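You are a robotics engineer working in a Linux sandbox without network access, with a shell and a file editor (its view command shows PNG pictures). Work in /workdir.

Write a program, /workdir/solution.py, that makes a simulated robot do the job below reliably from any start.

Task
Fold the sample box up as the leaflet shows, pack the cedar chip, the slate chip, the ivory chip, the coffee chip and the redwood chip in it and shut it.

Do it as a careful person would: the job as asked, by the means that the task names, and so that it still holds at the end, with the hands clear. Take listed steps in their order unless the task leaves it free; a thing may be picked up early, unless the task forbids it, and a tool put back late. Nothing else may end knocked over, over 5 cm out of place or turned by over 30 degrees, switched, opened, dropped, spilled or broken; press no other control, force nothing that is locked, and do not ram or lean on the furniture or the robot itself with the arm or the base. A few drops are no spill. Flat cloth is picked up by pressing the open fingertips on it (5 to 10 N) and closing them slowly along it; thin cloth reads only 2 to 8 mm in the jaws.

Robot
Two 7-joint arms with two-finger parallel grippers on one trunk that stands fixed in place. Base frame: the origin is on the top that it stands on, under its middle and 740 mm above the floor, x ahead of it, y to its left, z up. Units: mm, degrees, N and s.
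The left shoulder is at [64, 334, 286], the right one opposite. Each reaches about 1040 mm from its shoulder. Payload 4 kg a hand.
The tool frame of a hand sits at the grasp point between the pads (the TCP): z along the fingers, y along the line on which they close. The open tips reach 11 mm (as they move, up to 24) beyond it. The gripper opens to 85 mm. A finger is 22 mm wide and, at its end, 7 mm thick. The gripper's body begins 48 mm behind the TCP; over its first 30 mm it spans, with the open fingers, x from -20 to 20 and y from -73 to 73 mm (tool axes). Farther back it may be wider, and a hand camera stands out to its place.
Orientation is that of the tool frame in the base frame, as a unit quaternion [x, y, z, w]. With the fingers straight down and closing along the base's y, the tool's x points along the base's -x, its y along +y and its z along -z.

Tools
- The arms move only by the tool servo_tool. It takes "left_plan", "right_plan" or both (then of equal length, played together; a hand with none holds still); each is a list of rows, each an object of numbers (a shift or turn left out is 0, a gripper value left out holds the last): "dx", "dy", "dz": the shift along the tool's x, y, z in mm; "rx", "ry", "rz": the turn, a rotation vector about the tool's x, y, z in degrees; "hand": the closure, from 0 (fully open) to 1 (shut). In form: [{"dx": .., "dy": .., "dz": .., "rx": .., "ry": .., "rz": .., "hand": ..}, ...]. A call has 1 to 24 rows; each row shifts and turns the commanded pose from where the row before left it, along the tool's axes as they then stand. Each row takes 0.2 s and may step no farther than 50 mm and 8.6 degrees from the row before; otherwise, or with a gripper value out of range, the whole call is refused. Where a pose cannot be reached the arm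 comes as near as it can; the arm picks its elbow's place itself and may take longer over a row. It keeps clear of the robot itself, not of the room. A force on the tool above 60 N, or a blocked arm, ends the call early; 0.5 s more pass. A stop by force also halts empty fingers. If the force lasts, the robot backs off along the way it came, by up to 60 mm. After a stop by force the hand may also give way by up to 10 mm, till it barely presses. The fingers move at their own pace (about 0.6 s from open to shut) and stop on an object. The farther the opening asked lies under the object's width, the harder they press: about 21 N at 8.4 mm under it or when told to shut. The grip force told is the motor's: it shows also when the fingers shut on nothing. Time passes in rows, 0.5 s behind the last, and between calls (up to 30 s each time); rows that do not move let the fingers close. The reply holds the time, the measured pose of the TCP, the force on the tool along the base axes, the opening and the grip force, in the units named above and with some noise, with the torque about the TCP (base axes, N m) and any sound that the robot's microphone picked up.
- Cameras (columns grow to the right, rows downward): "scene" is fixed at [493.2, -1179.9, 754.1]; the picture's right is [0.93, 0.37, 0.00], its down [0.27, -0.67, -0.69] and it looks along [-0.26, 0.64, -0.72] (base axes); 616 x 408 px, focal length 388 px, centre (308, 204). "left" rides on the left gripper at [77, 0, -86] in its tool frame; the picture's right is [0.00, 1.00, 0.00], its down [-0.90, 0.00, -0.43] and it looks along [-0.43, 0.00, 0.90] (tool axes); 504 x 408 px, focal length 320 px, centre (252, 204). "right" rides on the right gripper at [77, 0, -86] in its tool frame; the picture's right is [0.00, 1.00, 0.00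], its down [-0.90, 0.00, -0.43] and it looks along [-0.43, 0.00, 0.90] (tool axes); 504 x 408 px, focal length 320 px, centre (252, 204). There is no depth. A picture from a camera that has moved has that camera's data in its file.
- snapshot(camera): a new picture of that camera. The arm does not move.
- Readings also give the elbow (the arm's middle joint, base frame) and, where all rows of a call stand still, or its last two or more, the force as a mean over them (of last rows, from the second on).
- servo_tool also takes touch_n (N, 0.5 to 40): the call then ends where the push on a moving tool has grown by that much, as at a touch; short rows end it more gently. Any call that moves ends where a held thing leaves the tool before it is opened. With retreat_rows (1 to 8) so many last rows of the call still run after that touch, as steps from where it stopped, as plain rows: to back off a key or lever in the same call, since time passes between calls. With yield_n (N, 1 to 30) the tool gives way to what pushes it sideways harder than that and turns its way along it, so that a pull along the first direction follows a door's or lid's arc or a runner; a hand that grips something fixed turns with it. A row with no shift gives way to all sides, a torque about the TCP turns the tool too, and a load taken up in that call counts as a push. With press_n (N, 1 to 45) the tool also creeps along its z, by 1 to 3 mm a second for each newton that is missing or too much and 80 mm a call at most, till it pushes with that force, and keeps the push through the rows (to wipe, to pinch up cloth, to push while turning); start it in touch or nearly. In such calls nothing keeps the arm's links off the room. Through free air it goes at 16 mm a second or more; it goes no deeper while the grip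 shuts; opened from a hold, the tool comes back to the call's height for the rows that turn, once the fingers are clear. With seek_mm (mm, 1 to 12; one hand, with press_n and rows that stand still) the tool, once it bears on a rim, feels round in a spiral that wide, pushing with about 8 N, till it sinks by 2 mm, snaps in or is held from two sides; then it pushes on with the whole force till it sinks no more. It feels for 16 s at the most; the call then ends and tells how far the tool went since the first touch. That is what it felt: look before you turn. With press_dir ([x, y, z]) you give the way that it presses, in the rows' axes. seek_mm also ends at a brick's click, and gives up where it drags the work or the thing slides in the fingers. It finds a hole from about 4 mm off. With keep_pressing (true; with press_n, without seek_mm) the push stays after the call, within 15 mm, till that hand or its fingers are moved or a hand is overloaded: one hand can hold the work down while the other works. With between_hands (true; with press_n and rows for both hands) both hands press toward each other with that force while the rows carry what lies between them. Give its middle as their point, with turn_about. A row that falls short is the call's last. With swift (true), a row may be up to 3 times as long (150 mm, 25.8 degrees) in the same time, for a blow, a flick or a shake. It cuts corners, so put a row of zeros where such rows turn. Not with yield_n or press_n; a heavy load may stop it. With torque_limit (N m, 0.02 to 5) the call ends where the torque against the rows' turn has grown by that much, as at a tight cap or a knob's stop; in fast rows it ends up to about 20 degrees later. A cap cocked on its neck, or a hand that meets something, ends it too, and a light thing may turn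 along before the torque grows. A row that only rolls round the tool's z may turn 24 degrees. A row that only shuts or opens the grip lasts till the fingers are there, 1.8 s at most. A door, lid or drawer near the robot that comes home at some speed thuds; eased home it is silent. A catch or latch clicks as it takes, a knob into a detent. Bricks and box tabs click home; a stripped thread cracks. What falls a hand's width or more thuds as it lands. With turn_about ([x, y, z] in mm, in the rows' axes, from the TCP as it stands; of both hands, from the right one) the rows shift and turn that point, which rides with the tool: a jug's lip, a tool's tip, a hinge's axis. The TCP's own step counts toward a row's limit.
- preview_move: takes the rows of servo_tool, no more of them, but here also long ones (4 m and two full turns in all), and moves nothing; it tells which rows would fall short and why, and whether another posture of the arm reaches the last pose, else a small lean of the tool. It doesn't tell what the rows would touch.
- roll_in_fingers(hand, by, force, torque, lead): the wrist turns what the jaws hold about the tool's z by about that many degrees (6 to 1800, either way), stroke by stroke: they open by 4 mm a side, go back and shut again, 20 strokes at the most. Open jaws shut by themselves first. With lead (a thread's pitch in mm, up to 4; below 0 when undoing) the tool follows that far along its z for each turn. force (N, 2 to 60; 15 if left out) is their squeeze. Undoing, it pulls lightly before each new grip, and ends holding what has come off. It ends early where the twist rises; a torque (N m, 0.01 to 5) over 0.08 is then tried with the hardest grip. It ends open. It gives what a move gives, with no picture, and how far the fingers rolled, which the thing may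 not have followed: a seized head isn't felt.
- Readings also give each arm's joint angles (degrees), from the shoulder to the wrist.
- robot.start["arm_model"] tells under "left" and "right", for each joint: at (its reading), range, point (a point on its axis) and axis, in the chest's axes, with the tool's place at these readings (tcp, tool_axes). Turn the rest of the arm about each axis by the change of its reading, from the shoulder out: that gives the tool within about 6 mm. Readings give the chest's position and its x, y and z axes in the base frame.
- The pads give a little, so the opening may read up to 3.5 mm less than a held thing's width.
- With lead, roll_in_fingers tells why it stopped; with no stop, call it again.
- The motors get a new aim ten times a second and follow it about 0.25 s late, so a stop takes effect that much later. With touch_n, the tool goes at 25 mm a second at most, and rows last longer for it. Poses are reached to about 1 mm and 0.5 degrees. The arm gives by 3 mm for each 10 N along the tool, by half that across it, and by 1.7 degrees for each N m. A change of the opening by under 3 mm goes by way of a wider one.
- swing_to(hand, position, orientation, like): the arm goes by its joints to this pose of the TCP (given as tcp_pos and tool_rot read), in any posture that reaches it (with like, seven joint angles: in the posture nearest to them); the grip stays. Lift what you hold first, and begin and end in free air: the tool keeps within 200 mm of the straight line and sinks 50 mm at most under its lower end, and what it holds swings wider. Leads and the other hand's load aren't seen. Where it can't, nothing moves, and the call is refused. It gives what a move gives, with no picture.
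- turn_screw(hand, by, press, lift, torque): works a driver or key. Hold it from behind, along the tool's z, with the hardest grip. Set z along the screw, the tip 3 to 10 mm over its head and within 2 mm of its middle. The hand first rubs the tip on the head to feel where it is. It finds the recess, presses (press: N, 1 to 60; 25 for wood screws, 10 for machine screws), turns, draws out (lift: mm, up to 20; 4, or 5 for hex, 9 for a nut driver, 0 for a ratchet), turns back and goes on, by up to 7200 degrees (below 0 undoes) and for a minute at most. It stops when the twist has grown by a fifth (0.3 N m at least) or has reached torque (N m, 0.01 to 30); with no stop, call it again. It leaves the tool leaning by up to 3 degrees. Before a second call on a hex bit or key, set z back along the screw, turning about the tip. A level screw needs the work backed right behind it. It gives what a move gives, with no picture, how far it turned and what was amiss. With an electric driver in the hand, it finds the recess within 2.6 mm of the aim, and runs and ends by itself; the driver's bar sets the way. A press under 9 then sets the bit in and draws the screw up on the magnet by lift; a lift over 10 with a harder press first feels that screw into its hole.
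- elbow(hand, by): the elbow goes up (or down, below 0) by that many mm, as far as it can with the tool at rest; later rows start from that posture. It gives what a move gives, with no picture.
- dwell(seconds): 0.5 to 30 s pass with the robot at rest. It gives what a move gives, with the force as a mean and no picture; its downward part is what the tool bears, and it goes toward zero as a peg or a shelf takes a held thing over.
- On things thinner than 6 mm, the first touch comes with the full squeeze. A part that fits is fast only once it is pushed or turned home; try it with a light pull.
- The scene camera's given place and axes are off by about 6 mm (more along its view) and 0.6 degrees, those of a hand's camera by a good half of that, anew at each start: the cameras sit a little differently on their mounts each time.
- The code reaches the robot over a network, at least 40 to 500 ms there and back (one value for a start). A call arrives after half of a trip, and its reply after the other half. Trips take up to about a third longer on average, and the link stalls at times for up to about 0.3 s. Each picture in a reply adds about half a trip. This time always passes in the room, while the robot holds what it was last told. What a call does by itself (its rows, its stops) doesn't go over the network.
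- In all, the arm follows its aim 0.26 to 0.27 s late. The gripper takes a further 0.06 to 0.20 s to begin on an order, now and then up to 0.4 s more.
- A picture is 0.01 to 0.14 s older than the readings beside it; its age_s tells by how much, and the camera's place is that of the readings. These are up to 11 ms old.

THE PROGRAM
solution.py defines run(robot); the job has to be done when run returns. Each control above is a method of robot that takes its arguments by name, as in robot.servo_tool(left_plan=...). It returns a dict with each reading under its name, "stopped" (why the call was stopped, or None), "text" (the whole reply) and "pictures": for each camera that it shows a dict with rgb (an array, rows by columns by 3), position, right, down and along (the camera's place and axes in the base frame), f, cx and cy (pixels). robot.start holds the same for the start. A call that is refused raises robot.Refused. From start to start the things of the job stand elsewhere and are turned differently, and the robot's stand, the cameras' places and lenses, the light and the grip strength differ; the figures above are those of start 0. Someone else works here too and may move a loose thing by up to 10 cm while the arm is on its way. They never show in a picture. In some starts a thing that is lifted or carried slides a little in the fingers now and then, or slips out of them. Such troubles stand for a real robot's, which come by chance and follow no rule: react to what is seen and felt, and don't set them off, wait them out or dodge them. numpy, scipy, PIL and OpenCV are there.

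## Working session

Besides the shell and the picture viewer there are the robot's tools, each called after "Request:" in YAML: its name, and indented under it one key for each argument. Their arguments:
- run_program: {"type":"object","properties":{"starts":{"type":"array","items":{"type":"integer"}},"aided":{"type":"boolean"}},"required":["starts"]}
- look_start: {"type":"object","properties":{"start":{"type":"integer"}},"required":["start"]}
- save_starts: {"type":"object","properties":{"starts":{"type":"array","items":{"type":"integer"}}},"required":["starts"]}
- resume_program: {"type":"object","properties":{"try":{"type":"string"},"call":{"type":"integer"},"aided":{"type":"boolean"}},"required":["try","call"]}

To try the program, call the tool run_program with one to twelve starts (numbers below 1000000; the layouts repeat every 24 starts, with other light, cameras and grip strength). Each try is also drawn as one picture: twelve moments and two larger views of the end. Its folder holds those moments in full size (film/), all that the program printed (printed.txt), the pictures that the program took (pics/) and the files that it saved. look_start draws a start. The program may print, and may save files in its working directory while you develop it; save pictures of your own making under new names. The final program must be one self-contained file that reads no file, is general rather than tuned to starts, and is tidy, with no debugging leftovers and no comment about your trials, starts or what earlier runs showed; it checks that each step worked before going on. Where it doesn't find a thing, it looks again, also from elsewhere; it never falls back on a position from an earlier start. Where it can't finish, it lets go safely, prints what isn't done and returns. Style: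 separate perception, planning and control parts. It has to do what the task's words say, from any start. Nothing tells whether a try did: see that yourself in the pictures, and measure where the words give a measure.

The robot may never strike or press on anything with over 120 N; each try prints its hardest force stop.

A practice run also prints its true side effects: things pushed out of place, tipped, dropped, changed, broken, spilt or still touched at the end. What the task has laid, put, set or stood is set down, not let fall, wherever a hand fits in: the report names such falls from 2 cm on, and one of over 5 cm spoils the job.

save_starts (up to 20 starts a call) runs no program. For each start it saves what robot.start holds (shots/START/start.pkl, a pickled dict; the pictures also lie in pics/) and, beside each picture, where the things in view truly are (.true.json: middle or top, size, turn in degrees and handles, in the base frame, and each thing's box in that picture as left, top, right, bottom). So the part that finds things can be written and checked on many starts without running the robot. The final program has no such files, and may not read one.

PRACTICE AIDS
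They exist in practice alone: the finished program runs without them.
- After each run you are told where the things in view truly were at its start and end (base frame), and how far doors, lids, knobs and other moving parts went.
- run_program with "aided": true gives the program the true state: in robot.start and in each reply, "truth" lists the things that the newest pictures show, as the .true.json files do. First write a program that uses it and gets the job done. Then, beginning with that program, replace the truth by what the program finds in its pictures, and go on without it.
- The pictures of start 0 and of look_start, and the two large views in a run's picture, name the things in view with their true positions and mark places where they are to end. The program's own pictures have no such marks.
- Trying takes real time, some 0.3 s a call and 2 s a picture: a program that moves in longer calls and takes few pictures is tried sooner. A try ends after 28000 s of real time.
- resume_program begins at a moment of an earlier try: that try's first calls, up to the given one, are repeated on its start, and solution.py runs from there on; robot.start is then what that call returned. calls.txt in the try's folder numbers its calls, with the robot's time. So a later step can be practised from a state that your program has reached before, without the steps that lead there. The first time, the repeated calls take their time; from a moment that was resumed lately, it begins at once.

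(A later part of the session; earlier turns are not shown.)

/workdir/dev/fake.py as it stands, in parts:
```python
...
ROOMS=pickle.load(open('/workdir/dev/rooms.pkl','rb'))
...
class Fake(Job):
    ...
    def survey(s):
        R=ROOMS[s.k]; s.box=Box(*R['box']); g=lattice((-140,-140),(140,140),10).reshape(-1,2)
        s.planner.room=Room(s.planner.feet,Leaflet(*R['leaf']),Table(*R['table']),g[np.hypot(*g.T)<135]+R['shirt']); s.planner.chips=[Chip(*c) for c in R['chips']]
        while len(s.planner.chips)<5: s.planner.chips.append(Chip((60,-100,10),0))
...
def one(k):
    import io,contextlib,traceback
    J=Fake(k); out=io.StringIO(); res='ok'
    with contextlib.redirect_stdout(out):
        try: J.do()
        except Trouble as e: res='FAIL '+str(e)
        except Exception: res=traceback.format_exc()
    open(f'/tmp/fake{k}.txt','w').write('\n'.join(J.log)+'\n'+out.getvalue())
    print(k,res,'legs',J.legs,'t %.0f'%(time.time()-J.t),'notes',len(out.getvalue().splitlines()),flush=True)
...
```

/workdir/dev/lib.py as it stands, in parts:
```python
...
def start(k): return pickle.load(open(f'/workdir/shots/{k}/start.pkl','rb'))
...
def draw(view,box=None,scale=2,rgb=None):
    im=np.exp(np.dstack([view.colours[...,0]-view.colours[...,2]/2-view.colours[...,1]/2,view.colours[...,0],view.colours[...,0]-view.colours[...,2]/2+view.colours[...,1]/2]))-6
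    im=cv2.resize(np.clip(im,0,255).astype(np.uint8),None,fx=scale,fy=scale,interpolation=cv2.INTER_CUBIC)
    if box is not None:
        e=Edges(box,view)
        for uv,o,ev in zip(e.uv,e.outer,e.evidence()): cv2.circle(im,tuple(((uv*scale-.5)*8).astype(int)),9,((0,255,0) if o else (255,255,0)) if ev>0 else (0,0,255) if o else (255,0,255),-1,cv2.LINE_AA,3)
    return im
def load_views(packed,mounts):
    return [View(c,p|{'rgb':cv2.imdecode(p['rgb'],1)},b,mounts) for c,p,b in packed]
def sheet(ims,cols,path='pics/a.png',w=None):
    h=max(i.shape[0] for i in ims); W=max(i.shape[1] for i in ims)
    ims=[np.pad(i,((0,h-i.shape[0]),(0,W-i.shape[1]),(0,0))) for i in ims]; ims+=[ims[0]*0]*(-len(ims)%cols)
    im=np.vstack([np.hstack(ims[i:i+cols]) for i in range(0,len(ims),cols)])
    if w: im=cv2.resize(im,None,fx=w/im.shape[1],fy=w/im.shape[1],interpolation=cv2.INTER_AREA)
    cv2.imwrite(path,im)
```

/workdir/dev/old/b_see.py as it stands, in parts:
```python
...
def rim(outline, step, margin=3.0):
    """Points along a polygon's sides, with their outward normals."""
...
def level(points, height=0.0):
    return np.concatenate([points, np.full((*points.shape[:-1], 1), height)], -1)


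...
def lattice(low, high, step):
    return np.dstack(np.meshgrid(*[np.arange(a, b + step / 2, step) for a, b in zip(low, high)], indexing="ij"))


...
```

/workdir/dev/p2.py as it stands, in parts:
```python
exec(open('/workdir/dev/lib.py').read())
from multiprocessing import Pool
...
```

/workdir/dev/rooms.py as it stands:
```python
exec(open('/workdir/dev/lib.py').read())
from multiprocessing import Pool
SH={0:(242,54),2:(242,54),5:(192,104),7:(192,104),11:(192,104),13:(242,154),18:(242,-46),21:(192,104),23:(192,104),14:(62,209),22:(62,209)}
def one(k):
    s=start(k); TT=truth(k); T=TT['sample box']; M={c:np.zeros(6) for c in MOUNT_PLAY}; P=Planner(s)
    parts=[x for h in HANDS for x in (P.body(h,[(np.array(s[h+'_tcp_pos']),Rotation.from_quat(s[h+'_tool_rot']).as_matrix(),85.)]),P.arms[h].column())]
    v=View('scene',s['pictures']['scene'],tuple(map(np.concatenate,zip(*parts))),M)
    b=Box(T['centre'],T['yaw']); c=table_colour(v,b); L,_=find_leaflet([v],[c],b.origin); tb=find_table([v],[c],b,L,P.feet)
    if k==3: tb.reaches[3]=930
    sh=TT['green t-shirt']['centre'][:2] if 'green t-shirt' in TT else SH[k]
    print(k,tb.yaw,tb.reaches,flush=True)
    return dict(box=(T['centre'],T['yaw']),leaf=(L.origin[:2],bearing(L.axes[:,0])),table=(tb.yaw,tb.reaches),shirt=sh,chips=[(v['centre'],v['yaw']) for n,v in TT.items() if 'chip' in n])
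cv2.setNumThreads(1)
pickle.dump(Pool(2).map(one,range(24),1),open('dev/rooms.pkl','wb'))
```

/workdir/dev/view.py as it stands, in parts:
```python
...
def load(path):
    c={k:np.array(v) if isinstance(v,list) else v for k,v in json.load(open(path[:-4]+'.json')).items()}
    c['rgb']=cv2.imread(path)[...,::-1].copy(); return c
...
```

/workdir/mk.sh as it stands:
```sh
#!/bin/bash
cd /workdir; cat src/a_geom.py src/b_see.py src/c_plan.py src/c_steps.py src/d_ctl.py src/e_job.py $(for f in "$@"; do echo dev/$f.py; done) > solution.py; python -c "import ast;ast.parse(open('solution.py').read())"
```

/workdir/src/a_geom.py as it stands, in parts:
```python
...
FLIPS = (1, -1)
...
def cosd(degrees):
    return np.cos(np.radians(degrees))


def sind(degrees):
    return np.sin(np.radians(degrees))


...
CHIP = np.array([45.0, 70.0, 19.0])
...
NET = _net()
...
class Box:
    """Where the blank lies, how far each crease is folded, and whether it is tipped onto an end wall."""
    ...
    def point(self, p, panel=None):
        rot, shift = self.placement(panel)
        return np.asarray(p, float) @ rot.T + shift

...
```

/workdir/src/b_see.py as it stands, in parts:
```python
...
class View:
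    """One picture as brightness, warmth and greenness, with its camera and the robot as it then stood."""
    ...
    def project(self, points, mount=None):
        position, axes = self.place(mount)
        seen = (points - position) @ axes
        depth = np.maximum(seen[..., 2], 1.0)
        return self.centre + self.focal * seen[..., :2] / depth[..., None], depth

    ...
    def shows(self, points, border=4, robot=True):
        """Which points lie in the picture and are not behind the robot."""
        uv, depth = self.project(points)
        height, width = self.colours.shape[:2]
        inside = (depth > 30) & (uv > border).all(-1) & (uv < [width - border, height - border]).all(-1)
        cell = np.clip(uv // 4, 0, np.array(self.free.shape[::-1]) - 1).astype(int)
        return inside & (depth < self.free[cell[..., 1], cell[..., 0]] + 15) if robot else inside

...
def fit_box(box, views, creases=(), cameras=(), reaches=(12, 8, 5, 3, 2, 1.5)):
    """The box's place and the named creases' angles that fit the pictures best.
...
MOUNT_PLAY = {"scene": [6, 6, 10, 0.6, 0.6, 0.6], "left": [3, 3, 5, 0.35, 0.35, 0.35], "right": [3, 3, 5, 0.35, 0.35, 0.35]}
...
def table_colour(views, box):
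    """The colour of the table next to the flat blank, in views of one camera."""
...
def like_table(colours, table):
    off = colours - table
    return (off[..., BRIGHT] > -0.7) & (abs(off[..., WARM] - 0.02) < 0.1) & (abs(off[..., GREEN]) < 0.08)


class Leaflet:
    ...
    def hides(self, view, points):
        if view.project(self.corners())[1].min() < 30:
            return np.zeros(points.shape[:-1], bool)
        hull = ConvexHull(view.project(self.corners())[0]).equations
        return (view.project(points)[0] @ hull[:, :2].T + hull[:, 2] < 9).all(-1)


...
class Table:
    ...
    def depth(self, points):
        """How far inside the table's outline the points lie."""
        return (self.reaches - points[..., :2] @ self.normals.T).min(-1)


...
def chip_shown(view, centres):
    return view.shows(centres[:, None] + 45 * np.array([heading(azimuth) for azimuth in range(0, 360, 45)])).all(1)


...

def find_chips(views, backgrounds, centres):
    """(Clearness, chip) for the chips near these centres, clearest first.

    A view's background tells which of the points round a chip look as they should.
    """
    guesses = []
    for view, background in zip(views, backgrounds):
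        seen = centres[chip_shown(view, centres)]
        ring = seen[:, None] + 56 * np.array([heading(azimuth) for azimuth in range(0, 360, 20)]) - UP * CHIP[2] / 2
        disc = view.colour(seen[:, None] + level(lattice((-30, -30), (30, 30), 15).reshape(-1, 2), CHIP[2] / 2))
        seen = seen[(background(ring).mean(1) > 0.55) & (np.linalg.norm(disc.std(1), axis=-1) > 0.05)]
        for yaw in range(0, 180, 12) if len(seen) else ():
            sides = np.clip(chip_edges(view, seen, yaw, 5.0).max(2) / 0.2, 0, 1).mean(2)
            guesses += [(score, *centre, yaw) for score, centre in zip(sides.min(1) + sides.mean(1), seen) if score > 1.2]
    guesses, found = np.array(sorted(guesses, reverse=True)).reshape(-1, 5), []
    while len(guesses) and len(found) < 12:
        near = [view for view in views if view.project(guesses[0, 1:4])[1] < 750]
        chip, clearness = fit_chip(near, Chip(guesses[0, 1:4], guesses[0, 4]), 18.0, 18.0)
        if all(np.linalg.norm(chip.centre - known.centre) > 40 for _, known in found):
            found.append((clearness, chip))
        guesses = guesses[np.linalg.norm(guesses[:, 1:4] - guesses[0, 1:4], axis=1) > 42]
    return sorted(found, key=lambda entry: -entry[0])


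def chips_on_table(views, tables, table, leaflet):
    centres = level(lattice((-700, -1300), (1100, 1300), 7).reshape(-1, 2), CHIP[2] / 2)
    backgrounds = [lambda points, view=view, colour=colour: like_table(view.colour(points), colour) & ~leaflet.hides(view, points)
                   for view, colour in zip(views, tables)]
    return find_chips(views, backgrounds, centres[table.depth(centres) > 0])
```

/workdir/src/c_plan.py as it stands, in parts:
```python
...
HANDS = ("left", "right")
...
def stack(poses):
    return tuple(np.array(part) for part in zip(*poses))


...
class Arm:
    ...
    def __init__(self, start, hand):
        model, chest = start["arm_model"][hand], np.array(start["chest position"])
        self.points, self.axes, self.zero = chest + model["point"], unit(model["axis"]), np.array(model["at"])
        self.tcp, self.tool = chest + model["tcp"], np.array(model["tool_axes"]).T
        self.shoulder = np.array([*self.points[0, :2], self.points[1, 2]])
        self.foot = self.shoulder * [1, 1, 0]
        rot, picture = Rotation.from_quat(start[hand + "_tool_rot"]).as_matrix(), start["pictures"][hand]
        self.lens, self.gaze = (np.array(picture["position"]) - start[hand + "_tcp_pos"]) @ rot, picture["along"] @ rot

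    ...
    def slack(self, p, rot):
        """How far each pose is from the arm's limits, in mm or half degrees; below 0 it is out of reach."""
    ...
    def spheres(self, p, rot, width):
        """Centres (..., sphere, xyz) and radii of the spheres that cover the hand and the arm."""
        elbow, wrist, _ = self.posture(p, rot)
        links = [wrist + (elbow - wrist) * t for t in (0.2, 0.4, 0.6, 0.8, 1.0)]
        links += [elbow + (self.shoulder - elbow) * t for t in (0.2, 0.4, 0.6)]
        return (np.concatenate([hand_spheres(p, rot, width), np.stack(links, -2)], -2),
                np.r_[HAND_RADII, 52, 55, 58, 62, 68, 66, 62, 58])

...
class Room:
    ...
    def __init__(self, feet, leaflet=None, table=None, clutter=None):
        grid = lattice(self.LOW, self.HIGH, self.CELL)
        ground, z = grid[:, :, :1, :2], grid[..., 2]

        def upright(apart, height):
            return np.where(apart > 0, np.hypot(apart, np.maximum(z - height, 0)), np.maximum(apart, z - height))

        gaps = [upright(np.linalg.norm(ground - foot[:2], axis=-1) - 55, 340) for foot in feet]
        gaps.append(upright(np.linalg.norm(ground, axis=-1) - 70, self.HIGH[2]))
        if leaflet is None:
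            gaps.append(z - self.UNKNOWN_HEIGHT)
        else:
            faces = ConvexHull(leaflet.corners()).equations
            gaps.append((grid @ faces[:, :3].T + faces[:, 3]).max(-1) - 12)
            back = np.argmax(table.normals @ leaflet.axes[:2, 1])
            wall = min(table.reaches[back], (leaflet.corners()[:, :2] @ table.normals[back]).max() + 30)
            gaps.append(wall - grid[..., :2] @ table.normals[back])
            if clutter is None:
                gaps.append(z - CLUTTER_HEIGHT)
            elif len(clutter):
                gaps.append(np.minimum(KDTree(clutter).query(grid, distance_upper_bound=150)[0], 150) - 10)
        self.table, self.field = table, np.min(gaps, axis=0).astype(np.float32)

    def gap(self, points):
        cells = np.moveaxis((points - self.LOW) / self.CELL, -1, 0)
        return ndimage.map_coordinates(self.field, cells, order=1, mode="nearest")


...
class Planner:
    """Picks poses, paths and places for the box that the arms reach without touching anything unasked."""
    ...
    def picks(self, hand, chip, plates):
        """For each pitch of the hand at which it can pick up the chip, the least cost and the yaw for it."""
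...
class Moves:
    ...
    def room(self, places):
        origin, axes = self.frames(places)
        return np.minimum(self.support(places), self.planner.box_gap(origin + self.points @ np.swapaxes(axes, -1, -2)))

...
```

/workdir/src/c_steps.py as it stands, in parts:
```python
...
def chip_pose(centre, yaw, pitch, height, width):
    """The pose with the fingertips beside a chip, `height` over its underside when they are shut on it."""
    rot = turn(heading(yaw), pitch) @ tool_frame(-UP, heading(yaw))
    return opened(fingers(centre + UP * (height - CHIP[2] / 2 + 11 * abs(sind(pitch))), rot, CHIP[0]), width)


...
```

```bash
cd /workdir && python - <<'E'
import re
p='src/b_see.py'; s=open(p).read()
s=s.replace('''def find_chips(views, backgrounds, centres):
    """(Clearness, chip) for the chips near these centres, clearest first.

    A view's background tells which of the points round a chip look as they should.
    """
    guesses = []
    for view, background in zip(views, backgrounds):
''','''def lies_free(views, backgrounds, chip):
    """The share of background beside the chip, on the side with least of it."""
    points, normals = rim(CHIP[:2] / 2 * [(-1, -1), (1, -1), (1, 1), (-1, 1)], 8.0)
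    beside = chip.centre + np.array([level(points + 11 * normals, z * CHIP[2] / 2) for z in FLIPS]) @ chip.axes.T
    free = [backgrounds[view](beside).any(0) for view in views if chip_shown(view, chip.centre[None])[0]]
    return min(np.mean(free, 0)[normals @ side > 0.5].mean() for side in ((1, 0), (0, 1), (-1, 0), (0, -1))) if free else 0.0


def find_chips(backgrounds, centres):
    """(Clearness, chip) for the chips near these centres, clearest first.

    For each view, `backgrounds` tells which of the points round a chip look as they should.
    """
    guesses = []
    for view, background in backgrounds.items():
''')
s=s.replace('''near = [view for view in views if view.project(guesses[0, 1:4])[1] < 750]''','''near = [view for view in backgrounds if view.project(guesses[0, 1:4])[1] < 750]''')
s=s.replace('''            found.append((clearness, chip))''','''            found.append((clearness * (0.6 + 0.4 * lies_free(near, backgrounds, chip)), chip))''')
s=s[:s.index('def chips_on_table')]+'''def chips_on_table(views, tables, table, leaflet):
    centres = level(lattice((-700, -1300), (1100, 1300), 7).reshape(-1, 2), CHIP[2] / 2)
    backgrounds = {view: lambda points, view=view, colour=colour: like_table(view.colour(points), colour) & ~leaflet.hides(view, points)
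                   for view, colour in zip(views, tables)}
    return find_chips(backgrounds, centres[table.depth(centres) > 0])
'''
open(p,'w').write(s)
p='dev/fake.py'; s=open(p).read()
s=s.replace("g=lattice((-140,-140),(140,140),10).reshape(-1,2)","g=lattice((-140,-140,0),(140,140,140),10).reshape(-1,3)").replace("g[np.hypot(*g.T)<135]+R['shirt']","g[np.linalg.norm(g/[120,120,130],axis=1)<1]+[*R['shirt'],0]")
open(p,'w').write(s)
p='dev/rooms.py'; s=open(p).read()
s=s.replace("table_colour(v,b)","table_colour([v],b)"); open(p,'w').write(s)
E
python dev/p2.py 077 && time python dev/fake.py
```

```text
runs/077_start2/survey.pkl box [-0.3  0.5] 0.0 [452.7 375.  227.3 928.1] ['1.00 sla 1.1 1', '1.00 ced 0.9 0', '1.00 red 0.5 0', '0.99 cof 0.8 -0', '0.82 ivo 0.2 -0', '0.52 cof 202.6 73', '0.47 cof 248.5 80', '0.43 ivo 126.6 -14', '0.42 ivo 300.1 -34', '0.42 cof 200.3 -64', '0.30 cof 49.3 1', '0.16 ivo 51.9 32'] t 9 2 0
runs/077_start4/survey.pkl box [0.  0.7] 0.0 [ 623.4 1027.9   52.2  374.9] ['1.00 cof 0.6 -2', '1.00 ced 0.6 0', '0.98 sla 0.0 -0', '0.96 red 0.6 -0', '0.88 ivo 1.0 1', '0.52 sla 207.7 42', '0.51 ced 48.8 -50', '0.50 ivo 219.5 12', '0.45 cof 50.1 -36', '0.33 ivo 142.0 -77', '0.32 ced 115.8 89', '0.20 ivo 64.5 -72'] t 9 2 0
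1 FAIL the left side is not folded: there is no place on the table for this step legs 0 t 6 notes 3
0 ok legs 9 t 44 notes 0
2 Traceback (most recent call last):
  File "/workdir/dev/fake.py", line 35, in one
    try: J.do()
         ~~~~^^
  File "e_job", line 227, in do
  File "e_job", line 377, in pack
  File "/workdir/dev/fake.py", line 29, in arrange
    key,shares=super().arrange(steps); c=s.planner.assign(steps[key],s.box)[0]
               ~~~~~~~~~~~~~~~^^^^^^^
  File "e_job", line 143, in arrange
ValueError: min() iterable argument is empty
 legs 11 t 39 notes 0
4 FAIL the left side is not folded: there is no place on the table for this step legs 0 t 7 notes 3
3 Traceback (most recent call last):
  File "/workdir/dev/fake.py", line 35, in one
    try: J.do()
         ~~~~^^
  File "e_job", line 227, in do
  File "e_job", line 377, in pack
  File "/workdir/dev/fake.py", line 29, in arrange
    key,shares=super().arrange(steps); c=s.planner.assign(steps[key],s.box)[0]
               ~~~~~~~~~~~~~~~^^^^^^^
  File "e_job", line 143, in arrange
ValueError: min() iterable argument is empty
 legs 9 t 30 notes 0
5 Traceback (most recent call last):
  File "/workdir/dev/fake.py", line 35, in one
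    try: J.do()
         ~~~~^^
  File "e_job", line 227, in do
  File "e_job", line 377, in pack
  File "/workdir/dev/fake.py", line 29, in arrange
    key,shares=super().arrange(steps); c=s.planner.assign(steps[key],s.box)[0]
               ~~~~~~~~~~~~~~~^^^^^^^
  File "e_job", line 143, in arrange
ValueError: min() iterable argument is empty
 legs 8 t 30 notes 0
6 Traceback (most recent call last):
  File "/workdir/dev/fake.py", line 35, in one
    try: J.do()
         ~~~~^^
  File "e_job", line 227, in do
  File "e_job", line 377, in pack
  File "/workdir/dev/fake.py", line 29, in arrange
    key,shares=super().arrange(steps); c=s.planner.assign(steps[key],s.box)[0]
               ~~~~~~~~~~~~~~~^^^^^^^
  File "e_job", line 143, in arrange
ValueError: min() iterable argument is empty
 legs 8 t 30 notes 0
7 Traceback (most recent call last):
  File "/workdir/dev/fake.py", line 35, in one
    try: J.do()
         ~~~~^^
  File "e_job", line 227, in do
  File "e_job", line 377, in pack
  File "/workdir/dev/fake.py", line 29, in arrange
    key,shares=super().arrange(steps); c=s.planner.assign(steps[key],s.box)[0]
               ~~~~~~~~~~~~~~~^^^^^^^
  File "e_job", line 143, in arrange
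ValueError: min() iterable argument is empty
 legs 9 t 33 notes 0
8 FAIL no free path for the right hand legs 10 t 32 notes 0
9 ok legs 13 t 38 notes 0
10 Traceback (most recent call last):
  File "/workdir/dev/fake.py", line 35, in one
    try: J.do()
         ~~~~^^
  File "e_job", line 227, in do
  File "e_job", line 377, in pack
  File "/workdir/dev/fake.py", line 29, in arrange
    key,shares=super().arrange(steps); c=s.planner.assign(steps[key],s.box)[0]
               ~~~~~~~~~~~~~~~^^^^^^^
  File "e_job", line 143, in arrange
ValueError: min() iterable argument is empty
 legs 10 t 30 notes 0
11 Traceback (most recent call last):
  File "/workdir/dev/fake.py", line 35, in one
    try: J.do()
         ~~~~^^
  File "e_job", line 227, in do
  File "e_job", line 377, in pack
  File "/workdir/dev/fake.py", line 29, in arrange
    key,shares=super().arrange(steps); c=s.planner.assign(steps[key],s.box)[0]
               ~~~~~~~~~~~~~~~^^^^^^^
  File "e_job", line 143, in arrange
ValueError: min() iterable argument is empty
 legs 8 t 31 notes 0
12 ok legs 12 t 39 notes 0
13 Traceback (most recent call last):
  File "/workdir/dev/fake.py", line 35, in one
    try: J.do()
         ~~~~^^
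  File "e_job", line 227, in do
  File "e_job", line 377, in pack
  File "/workdir/dev/fake.py", line 29, in arrange
    key,shares=super().arrange(steps); c=s.planner.assign(steps[key],s.box)[0]
               ~~~~~~~~~~~~~~~^^^^^^^
  File "e_job", line 143, in arrange
ValueError: min() iterable argument is empty
 legs 8 t 26 notes 0
14 ok legs 8 t 26 notes 0
15 FAIL the left front ear is not folded: there is no place on the table for this step legs 3 t 52 notes 3
16 Traceback (most recent call last):
  File "/workdir/dev/fake.py", line 35, in one
    try: J.do()
         ~~~~^^
  File "e_job", line 227, in do
  File "e_job", line 377, in pack
  File "/workdir/dev/fake.py", line 29, in arrange
    key,shares=super().arrange(steps); c=s.planner.assign(steps[key],s.box)[0]
               ~~~~~~~~~~~~~~~^^^^^^^
  File "e_job", line 143, in arrange
ValueError: min() iterable argument is empty
 legs 10 t 42 notes 0
17 Traceback (most recent call last):
  File "/workdir/dev/fake.py", line 35, in one
    try: J.do()
         ~~~~^^
  File "e_job", line 227, in do
  File "e_job", line 377, in pack
  File "/workdir/dev/fake.py", line 29, in arrange
    key,shares=super().arrange(steps); c=s.planner.assign(steps[key],s.box)[0]
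               ~~~~~~~~~~~~~~~^^^^^^^
  File "e_job", line 143, in arrange
ValueError: min() iterable argument is empty
 legs 13 t 49 notes 0
18 Traceback (most recent call last):
  File "/workdir/dev/fake.py", line 35, in one
    try: J.do()
         ~~~~^^
  File "e_job", line 227, in do
  File "e_job", line 377, in pack
  File "/workdir/dev/fake.py", line 29, in arrange
    key,shares=super().arrange(steps); c=s.planner.assign(steps[key],s.box)[0]
               ~~~~~~~~~~~~~~~^^^^^^^
  File "e_job", line 143, in arrange
ValueError: min() iterable argument is empty
 legs 9 t 43 notes 0
20 Traceback (most recent call last):
  File "/workdir/dev/fake.py", line 35, in one
    try: J.do()
         ~~~~^^
  File "e_job", line 227, in do
  File "e_job", line 377, in pack
  File "/workdir/dev/fake.py", line 29, in arrange
    key,shares=super().arrange(steps); c=s.planner.assign(steps[key],s.box)[0]
               ~~~~~~~~~~~~~~~^^^^^^^
  File "e_job", line 143, in arrange
ValueError: min() iterable argument is empty
 legs 7 t 26 notes 0
19 ok legs 9 t 33 notes 0
22 Traceback (most recent call last):
  File "/workdir/dev/fake.py", line 35, in one
    try: J.do()
         ~~~~^^
  File "e_job", line 227, in do
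  File "e_job", line 377, in pack
  File "/workdir/dev/fake.py", line 29, in arrange
    key,shares=super().arrange(steps); c=s.planner.assign(steps[key],s.box)[0]
               ~~~~~~~~~~~~~~~^^^^^^^
  File "e_job", line 143, in arrange
ValueError: min() iterable argument is empty
 legs 5 t 18 notes 0
21 Traceback (most recent call last):
  File "/workdir/dev/fake.py", line 35, in one
    try: J.do()
         ~~~~^^
  File "e_job", line 227, in do
  File "e_job", line 377, in pack
  File "/workdir/dev/fake.py", line 29, in arrange
    key,shares=super().arrange(steps); c=s.planner.assign(steps[key],s.box)[0]
               ~~~~~~~~~~~~~~~^^^^^^^
  File "e_job", line 143, in arrange
ValueError: min() iterable argument is empty
 legs 8 t 26 notes 0
23 Traceback (most recent call last):
  File "/workdir/dev/fake.py", line 35, in one
    try: J.do()
         ~~~~^^
  File "e_job", line 227, in do
  File "e_job", line 377, in pack
  File "/workdir/dev/fake.py", line 29, in arrange
    key,shares=super().arrange(steps); c=s.planner.assign(steps[key],s.box)[0]
               ~~~~~~~~~~~~~~~^^^^^^^
  File "e_job", line 143, in arrange
ValueError: min() iterable argument is empty
 legs 10 t 31 notes 0
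real	6m33.642s
user	11m34.563s
sys	0m52.289s
```

```bash
cd /workdir && sed -i 's/except Exception: res=traceback.format_exc()/except Exception: res=" | ".join(traceback.format_exc().splitlines()[-3:])/' dev/fake.py && cat > dev/p3.py <<'E'
import sys; sys.argv=sys.argv[:1]; __name__='x'
exec(open('/workdir/dev/fake.py').read())
for k in range(24):
    J=Fake(k); J.survey(); P=J.planner; chips=P.chips; P.chips=[]; out=[]
    for c in chips:
        if any(P.picks(h,c,[]) for h in HANDS): continue
        o=f'{c.centre[:2]} y{c.yaw:.0f}'
        for h in HANDS:
            arm=P.arms[h]; V=list(itertools.product(range(-40,41,5),(c.yaw,c.yaw+180)))
            poses=stack([chip_pose(c.centre,y,p,5,66) for p,y in V]); ce,r=arm.spheres(*poses)
            sl=arm.slack(*poses[:2]); g=P.room.gap(ce)-r; m=np.minimum(sl,g.min(-1)-10); i=m.argmax()
            o+=f' {h[0]}: p{V[i][0]} sl{sl[i]:.0f} room{g[i].min():.0f}#{g[i].argmin()}'
        out.append(o)
    print(k,'shirt',ROOMS[k]['shirt'],out)
E
python dev/p3.py
```

```text
0 shirt (242, 54) []
1 shirt [242.0, -46.0] ['[ 153. -333.] y-178 l: p-35 sl-11 room-22#5 r: p-40 sl-23 room-12#4']
2 shirt (242, 54) ['[ 152. -151.] y-4 l: p-15 sl-5 room5#26 r: p-10 sl-2 room17#21']
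3 shirt [242.0, 54.0] ['[  31. -172.] y56 l: p-40 sl55 room-1#27 r: p-30 sl18 room-1#26']
4 shirt [158.0, 46.0] ['[166. 257.] y-173 l: p25 sl-23 room2#20 r: p25 sl-6 room2#20']
5 shirt (192, 104) ['[ 167. -237.] y-156 l: p-25 sl3 room0#27 r: p-30 sl-14 room-15#26']
6 shirt [242.0, 154.0] ['[ 103. -168.] y35 l: p-40 sl19 room3#27 r: p-15 sl-26 room-18#26']
7 shirt (192, 104) ['[ 118. -212.] y4 l: p-25 sl-16 room-32#25 r: p-25 sl1 room-2#26', '[114. -84.] y-31 l: p20 sl-2 room0#6 r: p-5 sl-2 room-0#7']
8 shirt [192.0, 104.0] ['[ 70. -91.] y115 l: p40 sl18 room-0#4 r: p40 sl-4 room-0#4']
9 shirt [242.0, 54.0] []
10 shirt [192.0, 104.0] ['[  60. -100.] y0 l: p-15 sl-24 room-61#22 r: p0 sl-26 room-14#20']
11 shirt (192, 104) ['[  67. -229.] y33 l: p-25 sl36 room-36#27 r: p-25 sl-31 room-45#26']
12 shirt [192.0, 104.0] []
13 shirt (242, 154) ['[  84. -143.] y170 l: p-30 sl-28 room-14#26 r: p-10 sl-11 room2#13']
14 shirt (62, 209) []
15 shirt [242.0, -46.0] []
16 shirt [242.0, 54.0] ['[ 177. -273.] y17 l: p-20 sl-10 room-7#27 r: p-35 sl-15 room4#26']
17 shirt [158.0, -154.0] ['[132. 233.] y179 l: p-30 sl10 room9#26 r: p-30 sl-25 room-19#26', '[  5. 139.] y111 l: p-15 sl1 room-7#9 r: p-40 sl52 room8#27']
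18 shirt (242, -46) ['[ 174. -216.] y-12 l: p10 sl13 room3#26 r: p20 sl-16 room-8#20', '[ 164. -332.] y-3 l: p-40 sl-1 room-6#5 r: p-40 sl-21 room-6#5']
19 shirt [242.0, 54.0] []
20 shirt [242.0, 54.0] ['[  60. -100.] y0 l: p-15 sl-24 room-61#22 r: p0 sl-26 room-14#20']
21 shirt (192, 104) ['[  88. -191.] y15 l: p-40 sl-17 room-37#27 r: p-15 sl-36 room-12#26', '[  24. -101.] y77 l: p-40 sl44 room-1#1 r: p40 sl-12 room-1#0']
22 shirt (62, 209) ['[ 143. -159.] y21 l: p-40 sl7 room-1#27 r: p-15 sl-2 room15#26']
23 shirt (192, 104) ['[  60. -100.] y0 l: p-15 sl-24 room-61#22 r: p0 sl-26 room-14#20']
```

```bash
cd /workdir && python - <<'E'
exec(open('/workdir/dev/lib.py').read())
ims=[]
for k in (7,8,21,11,17,13):
    s=start(k)
    for c in ('scene','left','right'):
        p=s['pictures'][c]; v=View(c,p,(np.zeros((1,3))-999,np.ones(1)),{c:np.zeros(6)})
        uv,d=v.project(np.array([[0,0,0.],[0,0,200],[0,0,400],[0,0,600]]))
        if c=='scene' or (d[0]>50 and 0<uv[0,0]<504 and 0<uv[0,1]<408):
            im=cv2.resize(p['rgb'][...,::-1],None,fx=2,fy=2,interpolation=cv2.INTER_CUBIC)
            for u in uv: cv2.circle(im,tuple((u*2).astype(int)),4,(0,0,255),-1)
            u=(uv[0]*2).astype(int); x0=np.clip(u[0]-220,0,im.shape[1]-440); y0=np.clip(u[1]-260,0,im.shape[0]-440)
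            im=im[y0:y0+440,x0:x0+440].copy(); cv2.putText(im,f'{k}{c}',(5,20),0,.7,(0,255,255),2); ims.append(im)
sheet(ims[:8],4)
E
```

```text
(no output)
```

View /workdir/pics/a.png

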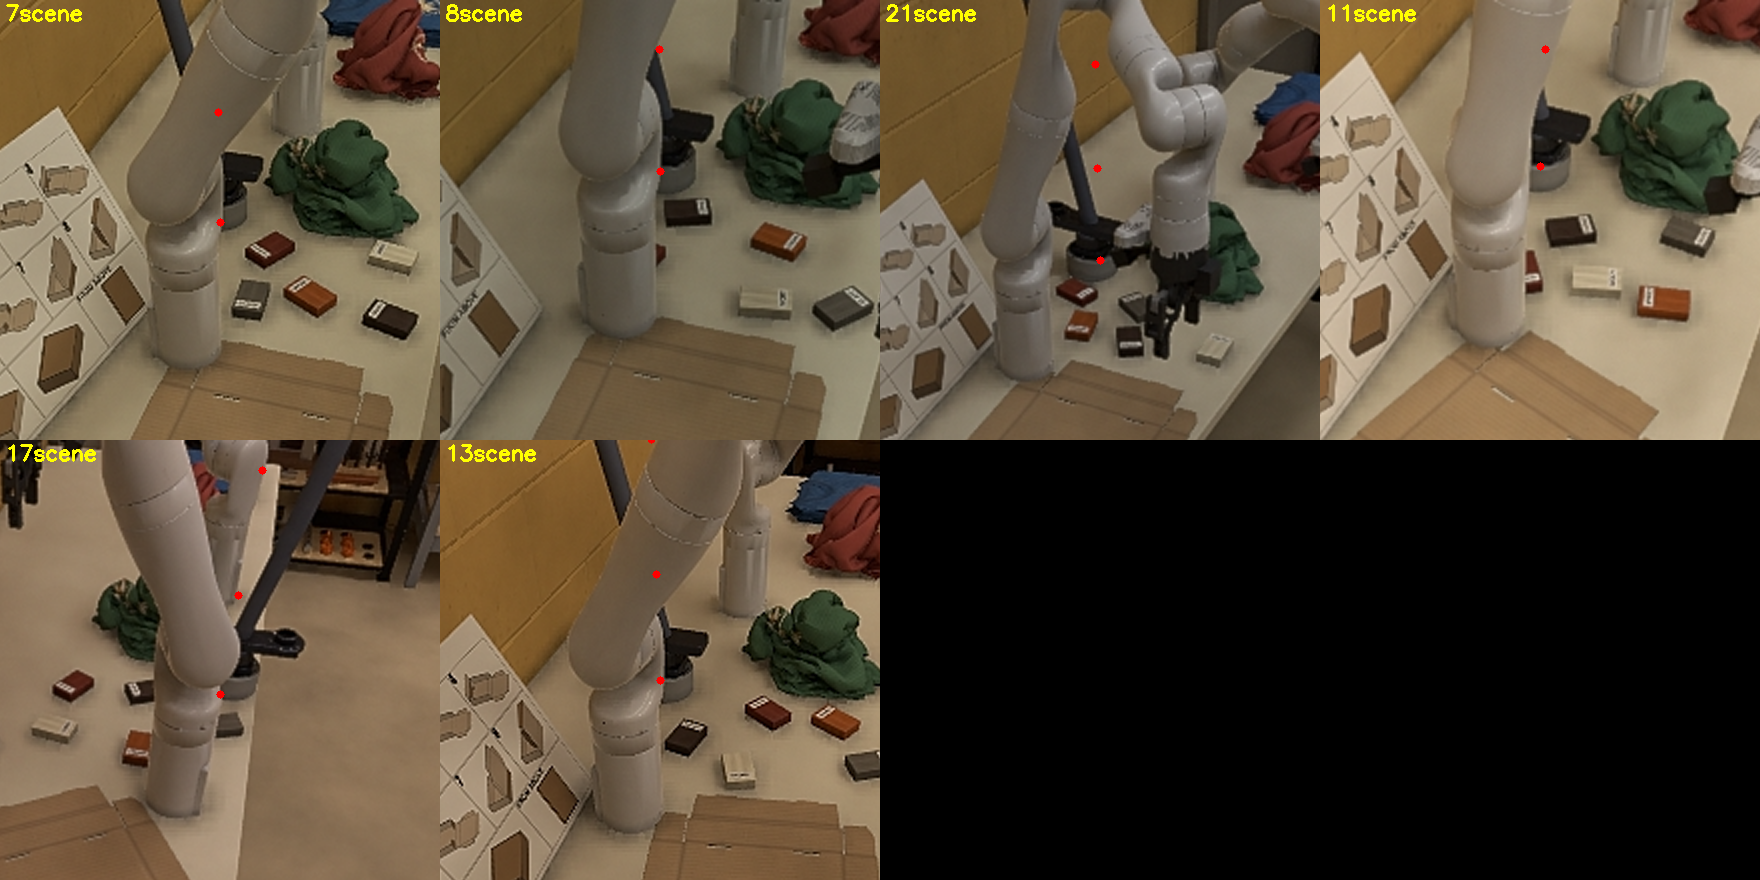

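```bash
cd /workdir && cat > dev/p4.py <<'E'
exec(open('/workdir/dev/lib.py').read())
ims=[]
def over(v,sc=2):
    im=draw(v,None,sc); im=np.clip((im/255.)**.6*255,0,255).astype(np.uint8)
    def line(P,c):
        uv,d=v.project(np.array(P,float))
        if d.min()>30: cv2.polylines(im,[(uv*sc).astype(np.int32)],False,c,1,cv2.LINE_AA)
    ring=lambda x,y,z,r:[(x+r*cosd(a),y+r*sind(a),z) for a in range(0,361,15)]
    line(ring(0,0,0,50),(0,0,255)); line(ring(0,0,50,50),(0,255,255))
    for z in (110,): line([(-110,-25,z),(70,-25,z),(70,25,z),(-110,25,z),(-110,-25,z)],(0,255,0))
    line([(-10,0,110),(-160,0,500),(-260,0,760)],(255,0,255))
    for y in (334,-334): line(ring(64,y,0,47),(0,0,255)); line(ring(64,y,157,47),(0,255,255))
    u=(v.project(np.array([0,0,120.]))[0]*sc).astype(int); x0=np.clip(u[0]-300,0,im.shape[1]-600); y0=np.clip(u[1]-300,0,im.shape[0]-600)
    return im[y0:y0+600,x0:x0+600]
for f in sorted(glob.glob('runs/077*/survey.pkl')):
    d=pickle.load(open(f,'rb')); M={c:np.zeros(6) for c in MOUNT_PLAY}; V=load_views(d['views'],M); fit_box(Box(*d['box']),V,cameras=tuple(M))
    for v in V:
        if v.shows(np.array([0,0,60.]),robot=False): ims.append(over(v,2 if v.camera!='scene' else 3))
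print(len(ims)); sheet(ims[:6],3); print(Planner(start(2)).feet)
E
python dev/p4.py
```

```text
5
[array([ 60.1, 330. ,   0. ]), array([  60.1, -330. ,    0. ])]
```

View /workdir/pics/a.png

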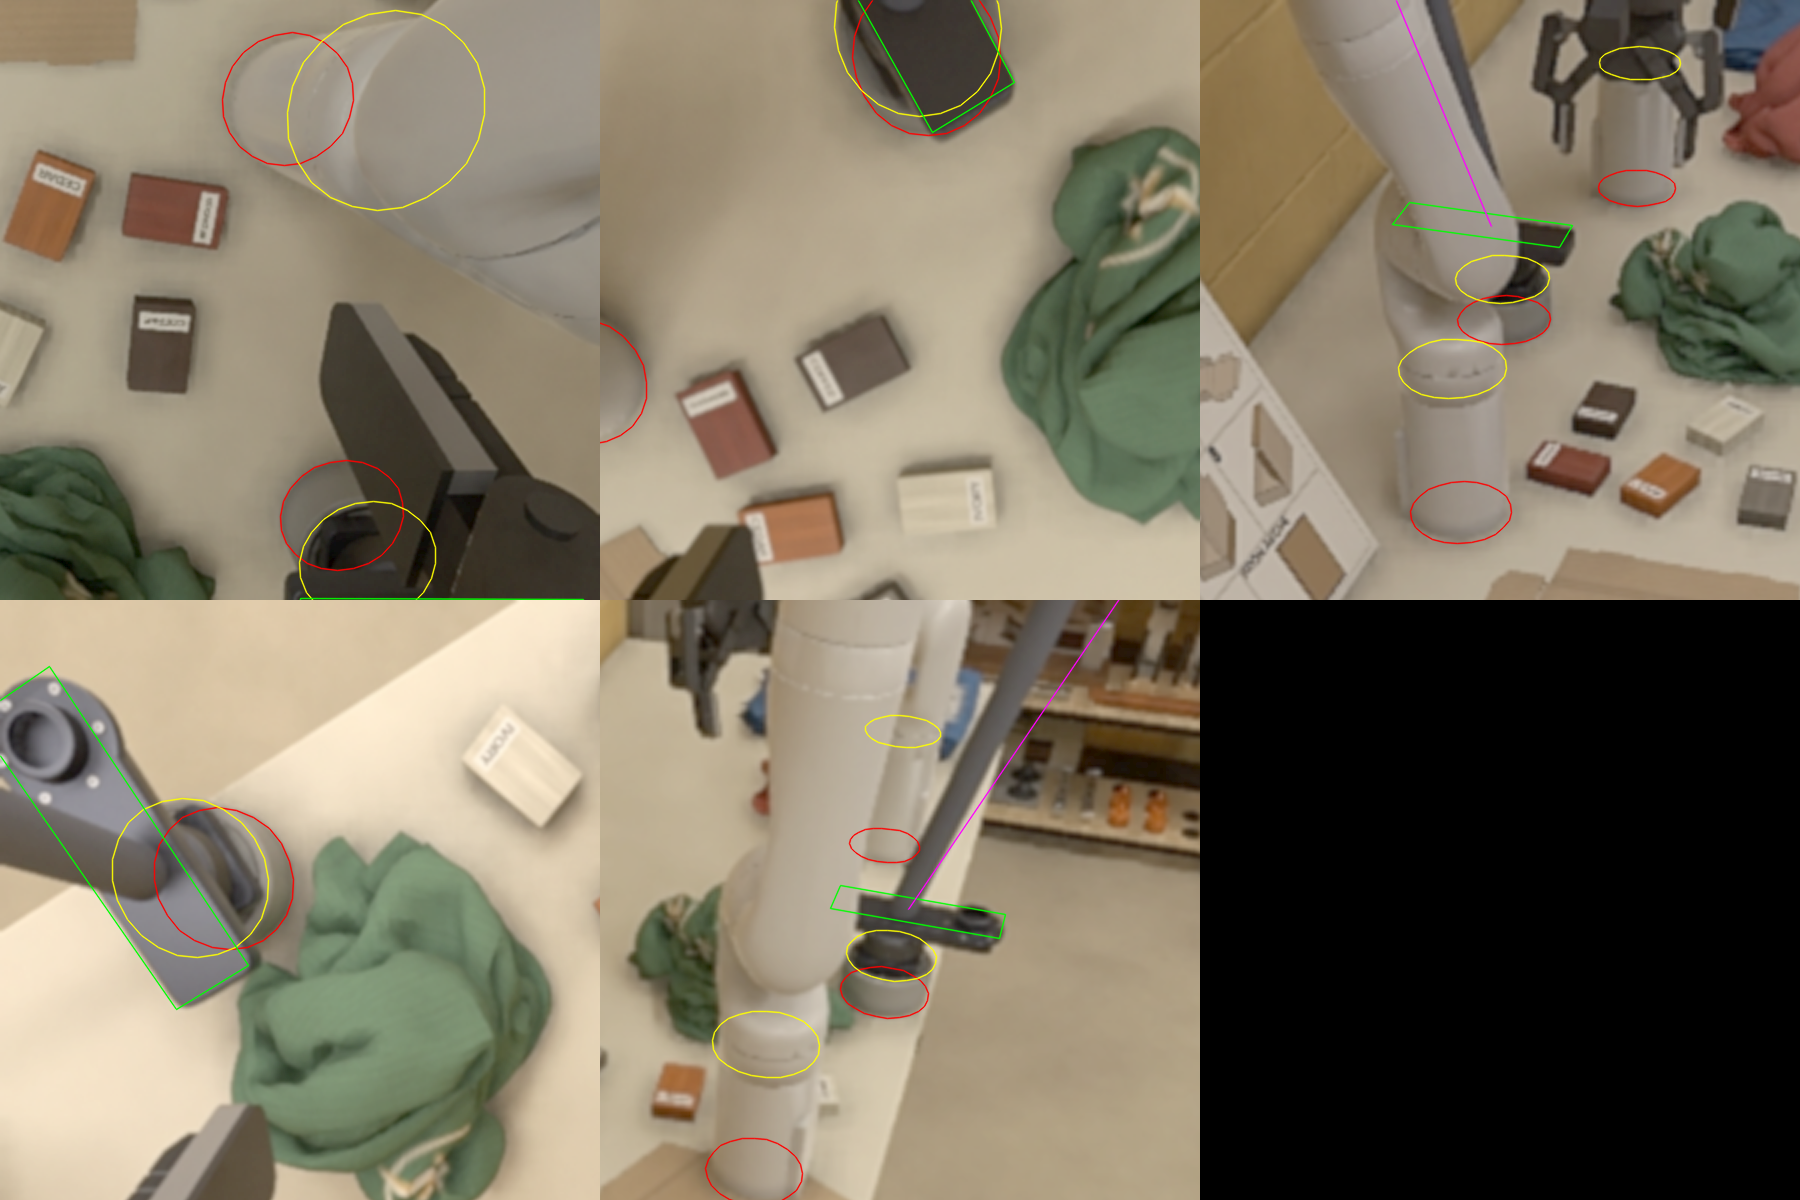

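```bash
cd /workdir && python - <<'E'
p='src/c_plan.py'; s=open(p).read()
s=s.replace('''        gaps = [upright(np.linalg.norm(ground - foot[:2], axis=-1) - 55, 340) for foot in feet]
        gaps.append(upright(np.linalg.norm(ground, axis=-1) - 70, self.HIGH[2]))
''','''        gaps = [upright(np.linalg.norm(ground - foot[:2], axis=-1) - np.interp(z, [200, 250], [47, 62]), 335) for foot in feet]
        pole = np.hypot(grid[..., 0] + 0.29 * np.maximum(z - 110, 0), grid[..., 1]) - np.interp(z, [110, 900], [18, 60])
        bracket = np.linalg.norm(np.maximum(abs(grid - [-22, 0, 98]) - [92, 26, 12], 0), axis=-1)
        gaps += [upright(np.linalg.norm(ground, axis=-1) - 48, 88), pole, bracket]
''')
open(p,'w').write(s)
E
python dev/p3.py
```

```text
0 shirt (242, 54) []
1 shirt [242.0, -46.0] ['[ 153. -333.] y-178 l: p-35 sl-11 room-14#5 r: p-40 sl-23 room-4#4']
2 shirt (242, 54) []
3 shirt [242.0, 54.0] []
4 shirt [158.0, 46.0] []
5 shirt (192, 104) []
6 shirt [242.0, 154.0] []
7 shirt (192, 104) []
8 shirt [192.0, 104.0] []
9 shirt [242.0, 54.0] []
10 shirt [192.0, 104.0] []
11 shirt (192, 104) []
12 shirt [192.0, 104.0] []
13 shirt (242, 154) []
14 shirt (62, 209) []
15 shirt [242.0, -46.0] []
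16 shirt [242.0, 54.0] []
17 shirt [158.0, -154.0] []
18 shirt (242, -46) ['[ 164. -332.] y-3 l: p-40 sl-1 room2#5 r: p-40 sl-21 room2#5']
19 shirt [242.0, 54.0] []
20 shirt [242.0, 54.0] []
21 shirt (192, 104) []
22 shirt (62, 209) []
23 shirt (192, 104) []
```

```bash
cd /workdir && cat >> dev/lib.py <<'E'
def plan_map(P,box,title='',boxes=(),sc=3.):
    flip=box.origin[1]>0; im=np.zeros((int(1500/sc),int(1100/sc),3),np.uint8); x0=-150 if flip else -350; y0=1150 if flip else 420
    px=lambda p:(int((p[0]-x0)/sc),int((y0-p[1])/sc))
    g=lattice((x0,y0-1500,10),(x0+1100,y0,10),sc)[:,::-1,0]; d=P.room.gap(g).T[:im.shape[0],:im.shape[1]]; im[d<0]=(0,90,0)
    tb=P.room.table; cv2.polylines(im,[np.array([px(np.linalg.solve(tb.normals[[i,(i+1)%4]],tb.reaches[[i,(i+1)%4]])) for i in range(4)])],True,(0,0,255),1)
    for b,c in [(x,(120,70,40)) for x in boxes]+[(box,(60,150,230))]:
        for n in NET: cv2.polylines(im,[np.array([px(p) for p in b.point(level(NET[n][3]),n)])],True,c,1)
    for c in P.chips: cv2.polylines(im,[np.array([px(c.centre+c.axes@(CHIP/2*[a,b,0])) for a,b in ((1,1),(1,-1),(-1,-1),(-1,1))])],True,(255,255,255),1)
    cv2.putText(im,str(title),(5,20),0,.6,(0,255,255),2); return im
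E
cat > dev/p5.py <<'E'
import sys; sys.argv=sys.argv[:1]; __name__='x'
exec(open('/workdir/dev/fake.py').read())
ims=[]
for k in range(24):
    J=Fake(k); J.survey(); ims.append(plan_map(J.planner,J.box,k,sc=4.5))
sheet(ims,8)
E
python dev/p5.py
```

```text
(no output)
```

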